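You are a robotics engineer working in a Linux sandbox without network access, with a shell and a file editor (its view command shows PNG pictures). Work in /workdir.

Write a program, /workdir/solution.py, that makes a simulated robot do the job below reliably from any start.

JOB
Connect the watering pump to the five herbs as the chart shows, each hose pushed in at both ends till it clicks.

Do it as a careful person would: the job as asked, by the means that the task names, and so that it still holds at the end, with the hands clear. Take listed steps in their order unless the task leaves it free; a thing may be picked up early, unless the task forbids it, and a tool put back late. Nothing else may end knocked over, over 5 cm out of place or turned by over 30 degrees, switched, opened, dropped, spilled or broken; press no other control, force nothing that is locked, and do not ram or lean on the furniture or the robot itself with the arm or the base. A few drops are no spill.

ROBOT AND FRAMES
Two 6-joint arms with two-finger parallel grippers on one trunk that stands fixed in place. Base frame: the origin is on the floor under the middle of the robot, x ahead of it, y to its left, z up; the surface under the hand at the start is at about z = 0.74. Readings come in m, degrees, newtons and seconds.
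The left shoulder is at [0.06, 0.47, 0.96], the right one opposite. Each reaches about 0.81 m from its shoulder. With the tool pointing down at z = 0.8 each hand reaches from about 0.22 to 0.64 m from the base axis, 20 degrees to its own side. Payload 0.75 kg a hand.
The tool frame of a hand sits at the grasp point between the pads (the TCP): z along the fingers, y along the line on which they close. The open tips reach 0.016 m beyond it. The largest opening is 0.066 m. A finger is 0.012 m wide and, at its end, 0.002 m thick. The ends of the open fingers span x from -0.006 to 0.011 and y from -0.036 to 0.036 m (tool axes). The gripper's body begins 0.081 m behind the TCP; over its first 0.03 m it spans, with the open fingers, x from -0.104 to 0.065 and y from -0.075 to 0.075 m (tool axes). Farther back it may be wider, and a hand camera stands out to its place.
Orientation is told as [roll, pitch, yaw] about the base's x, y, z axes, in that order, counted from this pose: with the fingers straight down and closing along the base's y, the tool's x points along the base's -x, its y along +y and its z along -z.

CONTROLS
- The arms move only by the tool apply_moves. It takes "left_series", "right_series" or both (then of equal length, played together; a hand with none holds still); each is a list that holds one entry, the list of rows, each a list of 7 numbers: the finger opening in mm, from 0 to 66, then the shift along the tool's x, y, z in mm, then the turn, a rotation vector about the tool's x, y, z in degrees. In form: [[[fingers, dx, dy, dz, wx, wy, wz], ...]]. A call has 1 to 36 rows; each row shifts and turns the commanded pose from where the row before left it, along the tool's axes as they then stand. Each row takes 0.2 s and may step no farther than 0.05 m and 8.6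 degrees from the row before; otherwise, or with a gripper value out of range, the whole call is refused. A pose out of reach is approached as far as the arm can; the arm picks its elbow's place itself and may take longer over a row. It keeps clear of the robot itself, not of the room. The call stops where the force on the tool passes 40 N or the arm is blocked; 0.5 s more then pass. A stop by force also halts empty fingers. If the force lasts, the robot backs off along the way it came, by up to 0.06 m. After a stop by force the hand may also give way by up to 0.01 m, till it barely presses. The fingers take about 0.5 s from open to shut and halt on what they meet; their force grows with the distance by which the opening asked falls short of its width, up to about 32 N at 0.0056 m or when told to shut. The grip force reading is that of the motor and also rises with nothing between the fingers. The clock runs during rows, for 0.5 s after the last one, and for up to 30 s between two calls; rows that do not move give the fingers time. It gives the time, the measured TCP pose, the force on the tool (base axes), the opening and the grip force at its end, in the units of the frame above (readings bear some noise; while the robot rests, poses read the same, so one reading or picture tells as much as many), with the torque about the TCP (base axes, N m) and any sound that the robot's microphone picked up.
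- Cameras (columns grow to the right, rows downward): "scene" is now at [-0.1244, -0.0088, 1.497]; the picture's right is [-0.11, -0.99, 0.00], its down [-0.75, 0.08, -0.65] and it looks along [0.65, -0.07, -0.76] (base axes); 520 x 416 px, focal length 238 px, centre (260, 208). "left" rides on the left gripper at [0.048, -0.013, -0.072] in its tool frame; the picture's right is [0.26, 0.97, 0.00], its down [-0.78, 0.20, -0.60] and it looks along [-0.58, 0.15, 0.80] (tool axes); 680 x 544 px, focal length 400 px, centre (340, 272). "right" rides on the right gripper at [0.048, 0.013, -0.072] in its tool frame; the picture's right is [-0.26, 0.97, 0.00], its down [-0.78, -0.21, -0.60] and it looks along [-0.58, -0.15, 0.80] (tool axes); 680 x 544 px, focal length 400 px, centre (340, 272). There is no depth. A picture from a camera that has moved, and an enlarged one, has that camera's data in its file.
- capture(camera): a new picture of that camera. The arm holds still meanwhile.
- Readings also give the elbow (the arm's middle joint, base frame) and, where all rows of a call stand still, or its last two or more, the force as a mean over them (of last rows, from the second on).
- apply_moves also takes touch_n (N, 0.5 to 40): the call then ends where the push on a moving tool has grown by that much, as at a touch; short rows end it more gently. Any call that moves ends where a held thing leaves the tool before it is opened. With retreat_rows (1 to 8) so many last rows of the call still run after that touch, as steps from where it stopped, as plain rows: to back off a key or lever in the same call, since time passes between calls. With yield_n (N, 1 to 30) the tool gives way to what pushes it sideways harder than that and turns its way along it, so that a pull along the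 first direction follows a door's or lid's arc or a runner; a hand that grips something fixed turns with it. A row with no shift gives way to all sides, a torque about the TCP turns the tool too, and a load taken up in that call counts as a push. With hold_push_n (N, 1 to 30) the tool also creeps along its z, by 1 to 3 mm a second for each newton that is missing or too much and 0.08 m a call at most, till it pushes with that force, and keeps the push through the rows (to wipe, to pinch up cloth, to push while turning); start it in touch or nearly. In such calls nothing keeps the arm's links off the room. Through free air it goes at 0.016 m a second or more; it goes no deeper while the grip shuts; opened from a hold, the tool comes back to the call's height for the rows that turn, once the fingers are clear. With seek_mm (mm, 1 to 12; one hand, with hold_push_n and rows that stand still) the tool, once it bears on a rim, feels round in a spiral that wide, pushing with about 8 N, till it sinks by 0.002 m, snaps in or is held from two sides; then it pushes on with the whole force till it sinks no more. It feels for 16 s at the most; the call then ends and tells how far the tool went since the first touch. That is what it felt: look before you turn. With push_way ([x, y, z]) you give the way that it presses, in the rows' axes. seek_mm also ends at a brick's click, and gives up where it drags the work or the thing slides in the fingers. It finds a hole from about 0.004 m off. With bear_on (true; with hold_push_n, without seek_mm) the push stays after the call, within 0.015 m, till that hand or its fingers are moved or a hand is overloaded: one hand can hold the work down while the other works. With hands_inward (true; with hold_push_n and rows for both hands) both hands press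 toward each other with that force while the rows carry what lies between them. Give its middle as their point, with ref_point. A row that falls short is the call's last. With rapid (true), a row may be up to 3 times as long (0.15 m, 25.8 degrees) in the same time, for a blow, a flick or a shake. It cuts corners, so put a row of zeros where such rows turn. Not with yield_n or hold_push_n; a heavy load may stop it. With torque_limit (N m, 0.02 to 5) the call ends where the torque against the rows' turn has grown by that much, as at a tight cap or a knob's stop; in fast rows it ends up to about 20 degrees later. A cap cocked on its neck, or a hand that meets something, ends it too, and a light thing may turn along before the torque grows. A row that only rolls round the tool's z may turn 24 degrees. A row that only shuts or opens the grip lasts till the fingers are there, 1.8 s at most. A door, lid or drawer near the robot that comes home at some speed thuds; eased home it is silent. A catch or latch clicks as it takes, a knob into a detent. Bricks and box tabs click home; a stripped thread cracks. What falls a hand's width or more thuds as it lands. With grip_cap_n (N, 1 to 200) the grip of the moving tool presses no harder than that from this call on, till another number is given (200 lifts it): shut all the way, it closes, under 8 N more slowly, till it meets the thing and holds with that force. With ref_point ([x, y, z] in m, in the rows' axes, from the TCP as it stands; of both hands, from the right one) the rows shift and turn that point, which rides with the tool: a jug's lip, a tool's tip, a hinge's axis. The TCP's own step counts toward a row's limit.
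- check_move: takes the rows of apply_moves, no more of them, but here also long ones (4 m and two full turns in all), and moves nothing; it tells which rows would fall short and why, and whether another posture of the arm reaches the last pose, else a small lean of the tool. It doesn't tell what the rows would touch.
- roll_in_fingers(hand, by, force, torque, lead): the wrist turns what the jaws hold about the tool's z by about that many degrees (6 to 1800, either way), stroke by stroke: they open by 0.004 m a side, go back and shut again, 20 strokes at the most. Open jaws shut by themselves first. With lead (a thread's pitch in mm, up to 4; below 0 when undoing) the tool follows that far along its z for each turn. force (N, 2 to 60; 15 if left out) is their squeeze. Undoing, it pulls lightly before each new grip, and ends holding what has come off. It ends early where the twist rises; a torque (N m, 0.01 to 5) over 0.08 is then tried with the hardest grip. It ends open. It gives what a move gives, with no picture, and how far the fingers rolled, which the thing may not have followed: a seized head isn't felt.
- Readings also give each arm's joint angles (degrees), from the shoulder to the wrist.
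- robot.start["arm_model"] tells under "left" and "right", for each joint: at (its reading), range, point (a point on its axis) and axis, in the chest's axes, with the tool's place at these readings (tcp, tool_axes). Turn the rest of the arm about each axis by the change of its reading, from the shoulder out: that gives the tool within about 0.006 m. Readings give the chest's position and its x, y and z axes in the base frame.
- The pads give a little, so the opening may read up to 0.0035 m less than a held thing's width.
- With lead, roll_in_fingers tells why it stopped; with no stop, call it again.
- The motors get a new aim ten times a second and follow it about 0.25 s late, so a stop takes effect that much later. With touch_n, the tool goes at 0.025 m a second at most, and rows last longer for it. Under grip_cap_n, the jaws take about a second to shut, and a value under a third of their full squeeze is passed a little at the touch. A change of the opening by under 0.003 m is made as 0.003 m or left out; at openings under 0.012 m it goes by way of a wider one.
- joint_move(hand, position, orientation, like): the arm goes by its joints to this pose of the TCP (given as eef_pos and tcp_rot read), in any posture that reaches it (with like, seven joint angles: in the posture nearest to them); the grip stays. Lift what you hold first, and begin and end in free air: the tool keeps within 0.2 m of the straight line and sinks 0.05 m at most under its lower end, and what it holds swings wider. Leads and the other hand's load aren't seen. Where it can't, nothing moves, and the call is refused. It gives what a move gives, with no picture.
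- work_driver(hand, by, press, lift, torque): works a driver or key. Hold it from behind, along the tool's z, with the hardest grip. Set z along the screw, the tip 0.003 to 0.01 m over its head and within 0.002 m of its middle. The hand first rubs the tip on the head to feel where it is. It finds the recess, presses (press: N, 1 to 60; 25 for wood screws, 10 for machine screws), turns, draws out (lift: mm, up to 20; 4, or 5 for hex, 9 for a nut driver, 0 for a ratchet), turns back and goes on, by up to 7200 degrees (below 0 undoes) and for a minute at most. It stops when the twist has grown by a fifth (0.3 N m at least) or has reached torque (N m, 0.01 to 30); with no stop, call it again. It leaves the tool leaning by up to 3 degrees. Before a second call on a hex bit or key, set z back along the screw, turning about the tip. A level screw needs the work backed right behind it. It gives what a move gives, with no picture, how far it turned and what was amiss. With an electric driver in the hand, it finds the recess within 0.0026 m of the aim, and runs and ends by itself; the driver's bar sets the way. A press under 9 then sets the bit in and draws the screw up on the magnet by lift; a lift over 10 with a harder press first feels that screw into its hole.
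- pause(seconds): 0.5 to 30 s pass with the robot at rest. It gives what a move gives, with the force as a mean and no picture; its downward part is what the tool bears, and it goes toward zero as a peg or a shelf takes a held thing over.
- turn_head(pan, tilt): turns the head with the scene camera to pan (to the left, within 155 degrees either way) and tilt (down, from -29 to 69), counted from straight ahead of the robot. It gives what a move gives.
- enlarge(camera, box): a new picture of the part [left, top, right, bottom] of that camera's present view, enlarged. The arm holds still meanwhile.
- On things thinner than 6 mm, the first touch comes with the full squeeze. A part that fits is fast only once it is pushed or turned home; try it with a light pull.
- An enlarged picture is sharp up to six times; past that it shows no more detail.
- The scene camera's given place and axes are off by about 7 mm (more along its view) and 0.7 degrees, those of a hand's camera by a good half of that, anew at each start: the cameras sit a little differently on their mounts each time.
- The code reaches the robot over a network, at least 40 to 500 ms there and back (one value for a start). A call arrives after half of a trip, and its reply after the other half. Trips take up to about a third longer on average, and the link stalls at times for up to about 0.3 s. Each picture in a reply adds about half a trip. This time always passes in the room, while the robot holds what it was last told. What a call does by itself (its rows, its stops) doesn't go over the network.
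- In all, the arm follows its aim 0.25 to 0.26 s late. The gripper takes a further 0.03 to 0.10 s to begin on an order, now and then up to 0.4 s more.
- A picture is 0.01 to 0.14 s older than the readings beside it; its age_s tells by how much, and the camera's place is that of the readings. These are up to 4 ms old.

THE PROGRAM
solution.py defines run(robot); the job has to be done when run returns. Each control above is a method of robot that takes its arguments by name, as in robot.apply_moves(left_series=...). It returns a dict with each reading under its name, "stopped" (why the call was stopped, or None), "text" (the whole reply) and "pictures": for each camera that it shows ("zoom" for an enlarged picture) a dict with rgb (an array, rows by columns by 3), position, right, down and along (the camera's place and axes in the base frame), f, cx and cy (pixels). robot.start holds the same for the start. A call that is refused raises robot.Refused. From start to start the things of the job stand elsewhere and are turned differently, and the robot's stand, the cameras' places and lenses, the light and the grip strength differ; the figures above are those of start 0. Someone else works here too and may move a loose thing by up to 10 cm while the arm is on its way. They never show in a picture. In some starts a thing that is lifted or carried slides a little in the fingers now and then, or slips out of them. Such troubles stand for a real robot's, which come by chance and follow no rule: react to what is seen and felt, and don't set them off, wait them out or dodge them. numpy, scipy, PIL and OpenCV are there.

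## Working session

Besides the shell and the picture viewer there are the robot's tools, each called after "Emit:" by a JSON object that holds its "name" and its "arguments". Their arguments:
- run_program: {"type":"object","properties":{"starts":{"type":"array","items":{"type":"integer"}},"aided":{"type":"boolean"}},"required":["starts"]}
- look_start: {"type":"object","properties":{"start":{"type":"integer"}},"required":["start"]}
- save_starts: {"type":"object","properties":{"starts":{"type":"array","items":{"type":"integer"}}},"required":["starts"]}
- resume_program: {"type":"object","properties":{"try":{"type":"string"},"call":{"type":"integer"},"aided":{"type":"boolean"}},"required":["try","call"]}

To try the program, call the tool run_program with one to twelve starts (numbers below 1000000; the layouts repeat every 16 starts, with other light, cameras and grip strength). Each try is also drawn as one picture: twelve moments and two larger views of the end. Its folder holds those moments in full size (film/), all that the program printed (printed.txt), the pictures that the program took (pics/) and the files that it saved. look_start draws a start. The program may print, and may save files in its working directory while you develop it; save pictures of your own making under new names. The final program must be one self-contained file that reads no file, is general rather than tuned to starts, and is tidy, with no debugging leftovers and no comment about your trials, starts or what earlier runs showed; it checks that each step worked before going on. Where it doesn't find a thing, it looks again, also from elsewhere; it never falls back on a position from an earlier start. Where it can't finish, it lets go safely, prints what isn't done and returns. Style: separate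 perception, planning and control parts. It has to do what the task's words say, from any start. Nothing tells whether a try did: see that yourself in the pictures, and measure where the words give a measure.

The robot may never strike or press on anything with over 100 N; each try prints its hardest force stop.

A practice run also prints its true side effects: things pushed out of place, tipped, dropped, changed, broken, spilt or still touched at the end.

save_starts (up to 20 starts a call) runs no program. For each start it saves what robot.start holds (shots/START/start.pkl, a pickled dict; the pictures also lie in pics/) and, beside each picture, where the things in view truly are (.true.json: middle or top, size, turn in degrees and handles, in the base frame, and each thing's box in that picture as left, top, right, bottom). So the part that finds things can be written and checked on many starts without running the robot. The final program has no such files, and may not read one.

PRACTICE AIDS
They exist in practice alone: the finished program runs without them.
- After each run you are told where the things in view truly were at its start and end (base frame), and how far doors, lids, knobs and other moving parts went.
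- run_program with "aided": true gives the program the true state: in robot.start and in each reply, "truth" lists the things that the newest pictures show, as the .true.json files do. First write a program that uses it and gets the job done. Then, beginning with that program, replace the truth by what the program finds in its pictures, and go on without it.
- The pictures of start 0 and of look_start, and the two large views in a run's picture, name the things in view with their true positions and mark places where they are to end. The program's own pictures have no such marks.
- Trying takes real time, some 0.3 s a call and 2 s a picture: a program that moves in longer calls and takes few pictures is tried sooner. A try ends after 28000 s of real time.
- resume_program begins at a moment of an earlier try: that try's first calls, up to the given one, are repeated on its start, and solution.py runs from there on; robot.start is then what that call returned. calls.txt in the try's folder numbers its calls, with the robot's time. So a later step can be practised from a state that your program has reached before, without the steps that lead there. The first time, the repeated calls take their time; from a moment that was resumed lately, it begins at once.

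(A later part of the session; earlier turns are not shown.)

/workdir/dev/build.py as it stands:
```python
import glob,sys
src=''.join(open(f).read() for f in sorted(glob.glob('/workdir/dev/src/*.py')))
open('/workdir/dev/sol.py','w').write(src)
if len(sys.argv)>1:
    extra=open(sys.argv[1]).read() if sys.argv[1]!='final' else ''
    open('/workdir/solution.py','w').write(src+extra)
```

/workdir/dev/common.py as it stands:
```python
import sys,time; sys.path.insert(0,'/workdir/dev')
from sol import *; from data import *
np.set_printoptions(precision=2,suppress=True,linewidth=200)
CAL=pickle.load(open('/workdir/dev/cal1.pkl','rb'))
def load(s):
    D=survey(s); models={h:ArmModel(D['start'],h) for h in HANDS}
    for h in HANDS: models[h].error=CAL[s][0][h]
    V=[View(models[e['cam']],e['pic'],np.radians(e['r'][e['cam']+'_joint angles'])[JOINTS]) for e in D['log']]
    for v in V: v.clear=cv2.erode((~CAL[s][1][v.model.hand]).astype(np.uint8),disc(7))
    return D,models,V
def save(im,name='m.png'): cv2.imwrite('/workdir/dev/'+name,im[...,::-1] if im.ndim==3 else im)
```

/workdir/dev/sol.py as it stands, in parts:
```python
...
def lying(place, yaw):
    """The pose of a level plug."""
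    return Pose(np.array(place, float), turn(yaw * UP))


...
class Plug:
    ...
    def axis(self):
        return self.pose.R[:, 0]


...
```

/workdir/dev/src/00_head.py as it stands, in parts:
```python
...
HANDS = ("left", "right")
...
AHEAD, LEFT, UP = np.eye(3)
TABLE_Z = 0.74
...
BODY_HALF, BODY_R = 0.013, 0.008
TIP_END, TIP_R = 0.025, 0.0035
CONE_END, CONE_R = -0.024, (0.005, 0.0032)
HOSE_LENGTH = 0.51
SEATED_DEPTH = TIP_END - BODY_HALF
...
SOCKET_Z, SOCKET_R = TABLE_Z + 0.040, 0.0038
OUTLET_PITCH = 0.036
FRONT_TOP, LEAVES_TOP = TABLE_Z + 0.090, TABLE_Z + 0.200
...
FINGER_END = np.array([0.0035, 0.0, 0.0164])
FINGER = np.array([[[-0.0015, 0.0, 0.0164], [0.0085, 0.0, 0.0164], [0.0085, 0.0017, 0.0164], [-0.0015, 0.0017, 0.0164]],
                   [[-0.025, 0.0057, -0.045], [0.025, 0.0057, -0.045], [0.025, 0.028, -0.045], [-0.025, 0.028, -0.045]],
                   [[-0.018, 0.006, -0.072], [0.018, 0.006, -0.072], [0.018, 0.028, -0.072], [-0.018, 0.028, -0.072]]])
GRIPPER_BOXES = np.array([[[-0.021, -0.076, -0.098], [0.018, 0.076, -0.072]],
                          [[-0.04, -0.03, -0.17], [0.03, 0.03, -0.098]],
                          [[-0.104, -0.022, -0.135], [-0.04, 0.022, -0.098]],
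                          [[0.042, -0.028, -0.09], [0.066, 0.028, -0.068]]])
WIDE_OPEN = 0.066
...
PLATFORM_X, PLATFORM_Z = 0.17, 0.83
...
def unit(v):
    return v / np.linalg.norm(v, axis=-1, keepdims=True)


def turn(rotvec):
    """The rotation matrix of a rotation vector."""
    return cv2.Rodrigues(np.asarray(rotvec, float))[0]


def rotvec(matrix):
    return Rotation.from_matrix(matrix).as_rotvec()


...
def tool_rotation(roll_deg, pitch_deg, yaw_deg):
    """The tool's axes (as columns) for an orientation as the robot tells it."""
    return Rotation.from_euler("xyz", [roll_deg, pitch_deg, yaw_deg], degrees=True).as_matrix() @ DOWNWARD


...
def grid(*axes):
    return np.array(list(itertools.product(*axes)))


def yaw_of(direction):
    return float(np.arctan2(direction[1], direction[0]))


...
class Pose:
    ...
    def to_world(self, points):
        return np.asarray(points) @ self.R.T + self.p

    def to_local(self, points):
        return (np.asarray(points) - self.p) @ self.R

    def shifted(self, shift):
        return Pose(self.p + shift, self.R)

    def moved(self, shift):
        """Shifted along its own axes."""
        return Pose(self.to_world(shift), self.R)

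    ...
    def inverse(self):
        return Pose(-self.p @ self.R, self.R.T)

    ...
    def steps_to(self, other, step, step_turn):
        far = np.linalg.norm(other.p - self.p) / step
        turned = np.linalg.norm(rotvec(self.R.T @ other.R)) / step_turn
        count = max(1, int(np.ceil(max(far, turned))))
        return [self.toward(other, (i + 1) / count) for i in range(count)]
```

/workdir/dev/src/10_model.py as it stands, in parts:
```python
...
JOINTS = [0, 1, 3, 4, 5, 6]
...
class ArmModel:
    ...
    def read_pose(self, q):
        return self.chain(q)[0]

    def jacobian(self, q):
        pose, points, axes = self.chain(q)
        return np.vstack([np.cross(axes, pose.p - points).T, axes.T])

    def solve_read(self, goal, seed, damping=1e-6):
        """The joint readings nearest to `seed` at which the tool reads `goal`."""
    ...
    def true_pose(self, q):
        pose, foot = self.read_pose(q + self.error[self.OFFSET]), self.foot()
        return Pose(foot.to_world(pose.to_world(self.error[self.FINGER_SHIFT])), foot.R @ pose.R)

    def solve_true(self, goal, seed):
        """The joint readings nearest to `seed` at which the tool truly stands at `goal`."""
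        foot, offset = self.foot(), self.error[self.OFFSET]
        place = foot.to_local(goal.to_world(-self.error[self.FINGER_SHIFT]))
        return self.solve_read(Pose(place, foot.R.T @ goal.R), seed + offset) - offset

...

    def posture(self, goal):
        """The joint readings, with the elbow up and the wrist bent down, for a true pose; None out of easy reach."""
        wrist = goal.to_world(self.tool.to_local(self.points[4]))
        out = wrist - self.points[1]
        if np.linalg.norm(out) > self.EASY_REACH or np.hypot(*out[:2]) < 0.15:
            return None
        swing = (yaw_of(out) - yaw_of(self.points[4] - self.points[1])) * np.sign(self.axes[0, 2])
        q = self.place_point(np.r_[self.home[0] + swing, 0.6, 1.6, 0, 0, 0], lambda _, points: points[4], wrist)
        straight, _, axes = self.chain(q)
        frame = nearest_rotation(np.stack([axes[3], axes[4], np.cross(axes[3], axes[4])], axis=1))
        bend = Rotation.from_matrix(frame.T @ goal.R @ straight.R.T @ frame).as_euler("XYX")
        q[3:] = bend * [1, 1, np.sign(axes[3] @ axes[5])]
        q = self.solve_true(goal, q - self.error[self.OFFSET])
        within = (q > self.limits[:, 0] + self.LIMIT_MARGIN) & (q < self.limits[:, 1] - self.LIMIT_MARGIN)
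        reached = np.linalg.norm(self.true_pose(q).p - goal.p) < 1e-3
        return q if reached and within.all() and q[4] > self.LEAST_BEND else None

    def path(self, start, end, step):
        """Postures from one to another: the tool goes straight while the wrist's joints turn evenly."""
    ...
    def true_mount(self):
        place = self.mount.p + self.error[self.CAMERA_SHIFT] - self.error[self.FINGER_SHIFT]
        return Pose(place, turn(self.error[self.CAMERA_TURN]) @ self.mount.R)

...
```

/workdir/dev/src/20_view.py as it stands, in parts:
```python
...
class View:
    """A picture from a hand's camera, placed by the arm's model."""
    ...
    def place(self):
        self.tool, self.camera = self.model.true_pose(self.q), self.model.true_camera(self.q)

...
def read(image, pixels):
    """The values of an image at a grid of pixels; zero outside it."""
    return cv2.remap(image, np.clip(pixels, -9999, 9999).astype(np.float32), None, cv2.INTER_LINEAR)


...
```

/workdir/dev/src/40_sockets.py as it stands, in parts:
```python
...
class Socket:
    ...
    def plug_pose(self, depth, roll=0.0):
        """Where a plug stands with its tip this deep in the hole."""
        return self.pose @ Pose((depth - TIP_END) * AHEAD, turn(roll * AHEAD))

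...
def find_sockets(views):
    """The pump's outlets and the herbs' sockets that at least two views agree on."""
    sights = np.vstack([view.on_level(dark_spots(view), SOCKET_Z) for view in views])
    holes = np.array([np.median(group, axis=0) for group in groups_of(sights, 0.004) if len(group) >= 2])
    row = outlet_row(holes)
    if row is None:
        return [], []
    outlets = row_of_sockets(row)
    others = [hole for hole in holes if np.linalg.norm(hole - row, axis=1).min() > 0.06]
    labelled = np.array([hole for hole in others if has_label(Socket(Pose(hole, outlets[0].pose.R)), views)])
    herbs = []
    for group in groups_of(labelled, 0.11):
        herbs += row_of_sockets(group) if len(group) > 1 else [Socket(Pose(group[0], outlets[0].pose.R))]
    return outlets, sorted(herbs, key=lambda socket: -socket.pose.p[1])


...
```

```bash
cd /workdir/dev; python - <<'E'
p='src/40_sockets.py'; s=open(p).read()
s=s.replace('''    others = [hole for hole in holes if np.linalg.norm(hole - row, axis=1).min() > 0.06]
''','''    others = [hole for hole in holes if abs(outlets[2].pose.to_local(hole)[1]) > 3 * OUTLET_PITCH]
''')
open(p,'w').write(s)
E
cat > src/60_plan.py <<'E'


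# =============================================================== planning

PICK_OPENING, NEAR_OPENING, RELEASE_OPENING = 0.027, 0.019, 0.023
PUSHING_TILTS = (27, 22)
HOVER = np.array([0.015, 0.0, -0.07])
STANDOFF = 0.04


def edge_points(corners, spacing):
    """Points along the lines between all the corners."""
    return np.vstack([np.linspace(a, b, int(np.linalg.norm(b - a) / spacing) + 2)
                      for a, b in itertools.combinations(corners, 2) if np.linalg.norm(b - a) > 1e-6])


FINGER_CLOUD = np.vstack([edge_points(FINGER[:, corner], 0.004) for corner in range(4)])
HOUSING_CLOUD = np.vstack([edge_points(grid(*box.T), 0.025) for box in GRIPPER_BOXES])


def both_fingers(points, opening):
    opened = points + opening / 2 * LEFT
    return np.vstack([opened, opened * [1, -1, 1]])


def box_distance(points, low, high):
    beyond = np.maximum(low - points, points - high)
    return float((np.linalg.norm(np.maximum(beyond, 0), axis=1) + np.minimum(beyond.max(axis=1), 0)).min())


def plug_distance(points, pose):
    local = pose.to_local(points)
    across = np.hypot(local[:, 1], local[:, 2])
    body = np.hypot(np.maximum(np.abs(local[:, 0]) - BODY_HALF, 0), np.maximum(across - BODY_R, 0))
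    ends = np.hypot(np.maximum(np.abs(local[:, 0]) - TIP_END, 0), np.maximum(across - TIP_R, 0))
    return float(np.minimum(body, ends).min())


@dataclass
class Bench:
    """What is known to stand and lie on the table."""
    outlets: list
    herbs: list
    loose: list = field(default_factory=list)
    seated: dict = field(default_factory=dict)

    def front_gap(self, places):
        """How far before the nearest front each place lies."""
        gaps = []
        for socket in self.outlets + self.herbs:
            local = socket.pose.to_local(places)
            gaps.append(np.hypot(np.maximum(-local[..., 0], 0), np.maximum(np.abs(local[..., 1]) - 0.06, 0)))
        return np.min(gaps, axis=0)

    def floor(self, places):
        """Whether a plug could lie at each place."""
        return (places[..., 0] > PLATFORM_X) & (self.front_gap(places) > 0.004)

    def anchor(self, colour):
        """Where the hose of this colour leaves a socket, if it does."""
        return next((socket.plug_pose(SEATED_DEPTH).to_world(CONE_END * AHEAD)
                     for socket, seated in self.seated.items() if seated == colour), None)

    def clearance(self, tool, opening, but=None, top=FRONT_TOP):
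        """How far the gripper keeps from the platform, the fronts up to a height, and all plugs but one."""
        points = tool.to_world(np.vstack([both_fingers(FINGER_CLOUD, opening), HOUSING_CLOUD]))
        gaps = [box_distance(points, np.array([-1, -1, 0]), np.array([PLATFORM_X, 1, PLATFORM_Z]))]
        gaps += [box_distance(socket.pose.to_local(points), np.array([0, -0.06, -1]),
                              np.array([0.2, 0.06, top - SOCKET_Z]))
                 for socket in self.outlets + self.herbs if np.linalg.norm((socket.pose.p - tool.p)[:2]) < 0.3]
        plugs = [plug.pose for plug in self.loose if plug is not but]
        plugs += [socket.plug_pose(SEATED_DEPTH) for socket in self.seated]
        return min(gaps + [plug_distance(points, pose) for pose in plugs if np.linalg.norm(pose.p - tool.p) < 0.12])


def strain(model, tool):
    """How awkward a pose is for an arm: zero when easy, infinite when out of reach."""
    q = model.posture(tool)
    if q is None:
        return np.inf
    return max(0.0, model.stretch(tool) - 0.54) / 0.03 + max(0.0, 25 - np.degrees(q[4])) / 8


def crowding(gap):
    return np.inf if gap < 0.0015 else max(0.0, 0.008 - gap) / 0.003


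@dataclass
class Grasp:
    """A way to take a lying plug: the fingers tilted toward its tip, and rolled about its axis."""
    hand: str
    tilt_deg: float
    roll_deg: float
    backward: bool = False

    def tool(self, plug_pose, opening):
        """The tool's pose with the fingers as far down the plug's sides as the table lets them at this opening."""
        rotation = plug_pose.R @ turn(np.radians(self.roll_deg) * AHEAD) @ tool_rotation(
            0, -self.tilt_deg, 180 * self.backward)
        tool = Pose(plug_pose.p - rotation @ (FINGER_END * [1, 0, 0]), rotation).moved([0, 0, -FINGER_END[2] + 0.0055])
        lowest = tool.to_world(both_fingers(FINGER[0], opening))[:, 2].min()
        return tool.moved([0, 0, min(0.0, (TABLE_Z + 0.0012 - lowest) / rotation[2, 2])])

    def held(self, plug_pose):
        """The plug's pose in the tool's axes once it is taken."""
        rolled = Pose(plug_pose.p, plug_pose.R @ turn(np.radians(self.roll_deg) * AHEAD))
        return self.tool(plug_pose, 2 * BODY_R).inverse() @ rolled

    def cost(self, model, bench, plug):
        tool = self.tool(plug.pose, PICK_OPENING)
        cost = crowding(bench.clearance(tool, PICK_OPENING, but=plug)) + (self.roll_deg / 12) ** 2
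        for pose in (tool, tool.moved(HOVER)):
            cost += strain(model, pose) / 2 if np.isfinite(cost) else 0.0
        return cost


def best_roll(model, bench, socket, held, but=None):
    """The cost of pushing a held plug into a socket, and the roll about its axis that is best for this."""
    options = [(np.inf, 0.0)]
    for roll in np.radians([0, 8, -8, 16, -16, 24, -24, 32, -32]):
        seated, before = (socket.plug_pose(depth, roll) @ held.inverse() for depth in (SEATED_DEPTH, -STANDOFF))
        cost = (roll / 0.3) ** 2
        if cost < min(options)[0]:
            cost += crowding(bench.clearance(seated, RELEASE_OPENING, but) + 0.002)
            options.append((cost + max(strain(model, seated), strain(model, before)), roll))
    return min(options)


def direct_grasps(models, bench, plug, socket):
    """The grasps with which a plug can go straight on into a socket, each with its cost, the best first."""
    options = []
    for hand, tilt in itertools.product(HANDS, PUSHING_TILTS):
        push = best_roll(models[hand], bench, socket, Grasp(hand, tilt, 0).held(plug.pose), but=plug)[0]
        for roll in (0, 10, -10, 18, -18) if np.isfinite(push) else ():
            grasp = Grasp(hand, tilt, roll)
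            options.append((push + grasp.cost(models[hand], bench, plug) + (PUSHING_TILTS[0] - tilt) / 5, grasp))
    return sorted((option for option in options if np.isfinite(option[0])), key=lambda option: option[0])


def rough_grasps(models, bench, plug):
    """The grasps that are good enough to lay a plug elsewhere, the best first."""
    grasps = itertools.starmap(Grasp, itertools.product(HANDS, (25, 12, 0, -12), (0, 12, -12, 22, -22, 32, -32),
                                                        (False, True)))
    options = [(grasp.cost(models[grasp.hand], bench, plug) + grasp.backward, grasp) for grasp in grasps]
    return sorted((option for option in options if np.isfinite(option[0])), key=lambda option: option[0])


def resting_place(models, bench, hand, held, plug, socket):
    """The tool's pose to lay a held plug where it is easy to take on to its socket, or else nearer to that; or None."""
    anchor, places = bench.anchor(plug.colour), []
    others = np.array([other.pose.p for other in bench.loose if other is not plug] + [np.zeros(3)])
    for x, y, yaw in grid(np.arange(0.28, 0.46, 0.025), np.arange(-0.5, 0.5, 0.025), np.radians([0, 25, -25, 50, -50])):
        pose = lying([x, y, TABLE_Z + BODY_R + 0.001], yaw_of(plug.axis) + yaw)
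        room = np.linalg.norm(others - pose.p, axis=1).min()
        if room > 0.045 and bench.front_gap(pose.p) > 0.07 and (
                anchor is None or np.linalg.norm(anchor - pose.p) < HOSE_LENGTH - 0.06):
            way = np.linalg.norm(pose.p - plug.pose.p) + 0.8 * np.linalg.norm(pose.p - socket.pose.p)
            places.append((way / 0.04 + abs(yaw) * 2 + max(0.0, 0.08 - room) / 0.015, pose))
    pushers = [other for other in HANDS if np.isfinite(best_roll(
        models[other], bench, socket, Grasp(other, PUSHING_TILTS[0], 0).held(plug.pose), but=plug)[0])]
    options = []
    for cost, pose in sorted(places, key=lambda place: place[0])[:150]:
        if options and cost > min(option[0] for option in options):
            break
        laid = Plug(plug.colour, pose, 1.0)
        tool = pose @ held.inverse()
        cost += strain(models[hand], tool) + crowding(bench.clearance(tool, PICK_OPENING, but=plug))
        if np.isfinite(cost):
            onward = [Grasp(other, PUSHING_TILTS[0], 0).cost(models[other], bench, laid) for other in pushers]
            options.append((cost + 2 * min(onward + [6.0]), tool))
    return min(options, key=lambda option: option[0])[1] if options else None


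def route(model, bench, start, goal, opening, step):
    """Postures from one to a pose, by a way high enough to keep clear; None if there is none."""
    end = model.posture(goal)
    if end is None:
        return None

    def gap(q):
        return bench.clearance(model.true_pose(q), opening, top=LEAVES_TOP)

    ways = []
    for lift in (0.0, 0.03, 0.06, 0.1, 0.15):
        stops = [start]
        for pose in (model.true_pose(start), goal) if lift else ():
            stops.append(model.posture(pose.shifted(lift * (UP + 0.5 * np.sign(0.33 - pose.p[0]) * AHEAD))))
        stops = [q for q in stops if q is not None] + [end]
        way = [q for first, last in zip(stops, stops[1:]) for q in model.path(first, last, step)]
        ways.append((min(map(gap, way)), way))
        if ways[-1][0] >= min(0.015, gap(start) - 0.002, gap(end) - 0.002):
            return way
    return max(ways, key=lambda option: option[0])[1]


def viewpoints(model, bench, place, distance, orientations):
    """Poses of the tool from which its camera sees a place clear of the fingers."""
    sight = model.true_mount().to_world(distance * unit(np.array([0.0, -0.12, 1.0])))
    for orientation in orientations:
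        rotation = tool_rotation(*orientation)
        tool = Pose(place - rotation @ sight, rotation)
        if np.isfinite(strain(model, tool)) and bench.clearance(tool, WIDE_OPEN, top=LEAVES_TOP) > 0.015:
            yield tool
E
cat > src/70_control.py <<'E'


# ================================================================ control

class Setback(Exception):
    """A step did not work out."""


def pose_of(reading, hand):
    return Pose(np.array(reading[hand + "_eef_pos"], float), tool_rotation(*reading[hand + "_tcp_rot"]))


class Arm:
    """Brings one hand to true poses, in spite of its soft and sticky joints.

    A joint rests below its aim by its `sag`, and stays behind by half its `slack` more, whichever way it goes.
    """
    STIFFNESS = np.array([80.0, 215.0, 215.0, 84.0, 160.0, 9.5])
    USUAL_SLACK = np.radians([0.4, 1.0, 0.6, 0.1, 0.1, 0.1])
    JITTER = np.radians([0.05, 0.06, 0.06, 0.3, 0.3, 0.3])

    def __init__(self, robot, model):
        self.robot, self.model, self.hand = robot, model, model.hand
        self.opening, self.bias = WIDE_OPEN, np.zeros(3)
        self.sag, self.slack = np.zeros(6), self.USUAL_SLACK
        self.sounds = []
        self.note(robot.start)
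        self.take_command()

    def note(self, reading):
        self.reading = reading
        angles = np.radians(reading[self.hand + "_joint angles"])[JOINTS]
        self.q = self.model.solve_read(pose_of(reading, self.hand).shifted(self.bias), angles, damping=1e-4)
        self.width = reading[self.hand + "_grip_width"]
        self.sounds += [line for line in reading.get("text", "").splitlines() if line.startswith("heard")]

    def take_command(self):
        self.command, self.aim = self.model.read_pose(self.q), self.q

    @property
    def pose(self):
        return self.model.true_pose(self.q)

    def rows(self, aims):
        rows, before = [], self.command
        for command in map(self.model.read_pose, aims):
            for pose in before.steps_to(command, 0.045, np.radians(8)):
                shift, turned = before.to_local(pose.p), rotvec(before.R.T @ pose.R)
                rows.append([1000 * self.opening, *(1000 * shift).tolist(), *np.degrees(turned).tolist()])
                before = pose
        return rows

    def play(self, aims, rest=0, **options):
        """Send the joints' aim through these postures, then wait some rows."""
        rows = self.rows(aims) + [[1000 * self.opening] + [0.0] * 6] * rest
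        for first in range(0, len(rows), 36):
            self.note(self.robot.apply_moves(**{self.hand + "_series": [rows[first:first + 36]]}, **options))
            if self.reading["stopped"]:
                self.take_command()
                raise Setback(f"the {self.hand} arm stopped: {self.reading['stopped']}")
        if aims:
            self.aim, self.command = aims[-1], self.model.read_pose(aims[-1])

    def learn_sag(self, moved):
        lag, half = self.aim - self.q, self.slack / 2
        self.sag = np.where(np.abs(moved) > self.JITTER, lag - np.sign(moved) * half,
                            np.clip(self.sag, lag - half, lag + half))

    def measure_slack(self):
        lags, middle = [], self.aim
        for way in (1, -1):
            self.play([middle + way * np.radians(degrees) for degrees in (0.7, 1.4, 2.0)], rest=1)
            lags.append(self.aim - self.q)
        self.slack = np.clip(0.85 * (lags[0] - lags[1]), 0.3 * self.USUAL_SLACK, 2 * self.USUAL_SLACK)
        self.learn_sag(-np.ones(6))

    def can_follow(self, postures):
        """Whether the robot would go through these postures without meeting itself."""
        rows, before = [], self.command
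        for pose in (self.model.read_pose(q + self.sag) for q in postures):
            rows.append([1000 * self.opening, *(1000 * before.to_local(pose.p)).tolist(),
                         *np.degrees(rotvec(before.R.T @ pose.R)).tolist()])
            before = pose
        reply = self.robot.check_move(**{self.hand + "_series": [rows]})
        dbg("check", reply["text"][:300]) if "every row is in reach" not in reply["text"] else 0  #DBG
        return "every row is in reach" in reply["text"]

    def follow(self, postures):
        """Travel through postures."""
        last = postures[-1] - ([self.q] + postures)[-2]
        ahead = np.sign(last) * (np.abs(last) > self.slack / 2) * self.slack / 2
        lags = np.linspace(self.aim - self.q, self.sag + ahead, len(postures) + 1)[1:]
        self.play([q + lag for q, lag in zip(postures, lags)])
        self.learn_sag(ahead * 100)

    def glide(self, goal, step=0.006):
        """Go straight to a near pose, with each joint aimed past its slack."""
        before = self.q
        wanted = self.model.solve_true(goal, before)
        lever = np.linalg.norm(self.model.jacobian(wanted)[:3], axis=0) + 0.03
        way = np.sign(wanted - before) * (np.abs(wanted - before) * lever > 0.0002)
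        lag = np.where(way != 0, self.sag + way * self.slack / 2, self.aim - wanted)
        self.play([q + lag for q in self.model.path(before, wanted, step)], rest=1)
        self.learn_sag(self.q - before)

    def settle(self, goal, within, rounds=4):
        for _ in range(rounds):
            self.glide(goal)
            if np.linalg.norm(self.pose.p - goal.p) < within:
                break

    def press(self, goal, lag, force, point):
        """Aim at a pose, and so far past it that a force acts at a point."""
        wanted = self.model.solve_true(goal, self.q)
        torques = self.model.jacobian(wanted).T @ np.r_[force, np.cross(point - goal.p, force)]
        aim = wanted + lag + torques / self.STIFFNESS
        self.play([(self.aim + aim) / 2, aim], rest=1)

    def relax(self):
        """Stop pressing on what the hand touches."""
        for _ in range(2):
            self.play([(self.aim + self.q + self.sag) / 2, self.q + self.sag], rest=1)

    def grip(self, opening):
        self.opening = opening
        self.play([], rest=4)

    def look(self):
        picture = self.robot.capture(camera=self.hand)
        self.truth = picture.get("truth")  #DBG
        view = View(self.model, picture["pictures"][self.hand], self.q, self.width)
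        self.bias = self.model.read_pose(view.q).p - pose_of(picture, self.hand).p
        self.note(picture)
        return view
E
python - <<'E'
p='/workdir/dev/src/10_model.py'; s=open(p).read()
s=s.replace('''    def posture(self, goal):
        """The joint readings, with the elbow up and the wrist bent down, for a true pose; None out of easy reach."""
        wrist = goal.to_world(self.tool.to_local(self.points[4]))
        out = wrist - self.points[1]
        if np.linalg.norm(out) > self.EASY_REACH or np.hypot(*out[:2]) < 0.15:
''','''    def wrist(self, tool):
        return tool.to_world(self.tool.to_local(self.points[4]))

    def stretch(self, tool):
        return float(np.linalg.norm(self.wrist(tool) - self.points[1]))

    def posture(self, goal):
        """The joint readings, with the elbow up and the wrist bent down, for a true pose; None out of easy reach."""
        wrist = self.wrist(goal)
        out = wrist - self.points[1]
        if self.stretch(goal) > self.EASY_REACH or np.hypot(*out[:2]) < 0.15:
''')
open(p,'w').write(s)
E
python build.py; cat > t12.py <<'E'
from common import *
L=pickle.load(open('layouts.pkl','rb'))
CH=dict(red=(0,2),blue=(1,0),yellow=(2,4),black=(3,1),green=(4,3))
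for s in map(int,sys.argv[1:] or range(16)):
    D,models,V=load(s); o,h=find_sockets(V); t=time.time()
    B=Bench(o,h,[Plug(c,lying(p,y),1) for c,p,y in L[s][1]]); out=[]
    for c,(i,j) in CH.items():
        ps=sorted([p for p in B.loose if p.colour==c],key=lambda p:-p.pose.p[1]); ss=sorted([o[i],h[j]],key=lambda k:-k.pose.p[1])
        for p,k in zip(ps,ss):
            d=direct_grasps(models,B,p,k)
            if d: g=d[0][1]; out.append('%s:%s%d/%d(%.0f)'%(c[:3],g.hand[0],g.tilt_deg,g.roll_deg,d[0][0]))
            else:
                r=rough_grasps(models,B,p)
                if not r: out.append(c[:3]+':NONE'); continue
                g=r[0][1]; t0=resting_place(models,B,g.hand,g.held(p.pose),p,k)
                out.append('%s:*%s%d/%d%s(%.0f)%s->%s'%(c[:3],g.hand[0],g.tilt_deg,g.roll_deg,'b'*g.backward,r[0][0],(p.pose.p[:2]*1000).astype(int),None if t0 is None else ((t0@g.held(p.pose)).p[:2]*1000).astype(int)))
    print(s,'%.0fs'%(time.time()-t),*out)
E
python t12.py
```

```text
0 0s red:l27/0(0) red:r27/18(2) blu:l27/18(2) blu:r27/-18(4) yel:l27/0(0) yel:r27/0(1) bla:l27/0(0) bla:r27/0(0) gre:l27/0(2) gre:r27/-10(1)
1 1s red:l27/0(0) red:r27/0(0) blu:l27/0(0) blu:*r25/0(0)[ 252 -398]->[305 -99] yel:l27/0(0) yel:r27/0(0) bla:l27/-10(1) bla:r27/10(3) gre:l27/0(2) gre:r27/0(0)
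2 0s red:l27/0(0) red:r27/18(3) blu:l27/18(3) blu:r27/-18(5) yel:l27/0(0) yel:r27/0(1) bla:l27/0(0) bla:r27/0(1) gre:l27/10(2) gre:r27/-18(2)
3 0s red:l27/0(0) red:r27/0(0) blu:l27/18(2) blu:r27/-18(3) yel:l27/10(1) yel:r27/0(1) bla:l27/-18(4) bla:r27/18(2) gre:l27/0(2) gre:r27/-10(1)
4 1s red:l27/-18(2) red:r22/18(5) blu:l27/18(3) blu:*r12/-12(1)[ 234 -350]->[380 -49] yel:l27/-10(2) yel:r22/0(2) bla:l27/0(0) bla:r27/18(4) gre:l27/18(2) gre:r27/-10(1)
5 1s red:l27/0(0) red:r27/0(0) blu:l27/0(0) blu:r27/0(5) yel:l27/0(0) yel:r27/0(1) bla:l27/-18(2) bla:r27/0(2) gre:l27/0(2) gre:r27/0(0)
6 1s red:l27/-18(2) red:r27/0(0) blu:l27/0(1) blu:*r25/0(0)[ 293 -317]->[280 -49] yel:l27/0(0) yel:r27/10(2) bla:l27/0(1) bla:r27/10(3) gre:l27/0(0) gre:r27/0(0)
7 1s red:l27/0(1) red:r27/0(0) blu:l22/10(3) blu:r27/-18(2) yel:r27/10(1) yel:r27/0(2) bla:l27/-18(2) bla:r27/-18(4) gre:*l25/0(0)[354 173]->[330 100] gre:r27/-10(2)
8 1s red:l27/-18(2) red:r27/0(0) blu:l27/18(3) blu:r27/0(3) yel:l27/-18(2) yel:r27/0(1) bla:*l-12/-32b(9)[461 150]->[405 175] bla:r27/10(1) gre:l27/0(1) gre:r27/0(0)
9 1s red:l27/0(0) red:r27/0(0) blu:l27/18(3) blu:r27/0(1) yel:l22/-18(4) yel:r27/0(1) bla:l27/0(0) bla:r27/18(2) gre:l27/0(2) gre:r27/0(0)
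10 1s red:l27/0(0) red:*r0/22(3)[ 455 -169]->[ 380 -174] blu:l27/0(0) blu:r27/0(1) yel:*l12/-22(5)[458 119]->[380  75] yel:r27/0(1) bla:l27/0(0) bla:r27/0(0) gre:l27/10(3) gre:r27/0(0)
11 1s red:l27/-18(2) red:r27/0(0) blu:l27/0(1) blu:r27/0(3) yel:l27/0(0) yel:r27/0(1) bla:l27/0(0) bla:r27/0(1) gre:l27/0(1) gre:r27/0(0)
12 0s red:l27/-18(4) red:r22/18(5) blu:l27/10(2) blu:r27/-10(2) yel:l27/18(3) yel:r27/0(1) bla:l27/0(0) bla:r27/10(1) gre:r27/-18(3) gre:r27/0(0)
13 1s red:l27/0(1) red:r27/0(0) blu:l27/18(5) blu:r27/-18(4) yel:r27/10(1) yel:r27/0(1) bla:l27/-18(3) bla:r27/0(0) gre:*l25/0(0)[393 189]->[355  75] gre:r27/0(1)
14 1s red:l27/-18(2) red:r27/0(0) blu:l27/0(1) blu:r27/0(5) yel:l27/0(0) yel:r27/18(3) bla:l27/0(0) bla:r27/0(2) gre:l27/-18(5) gre:r27/0(0)
15 0s red:l22/-18(5) red:r27/18(3) blu:l27/0(0) blu:r27/-18(3) yel:l27/0(0) yel:r27/18(3) bla:l27/-18(2) bla:r27/0(0) gre:l27/18(6) gre:r27/-10(2)
```

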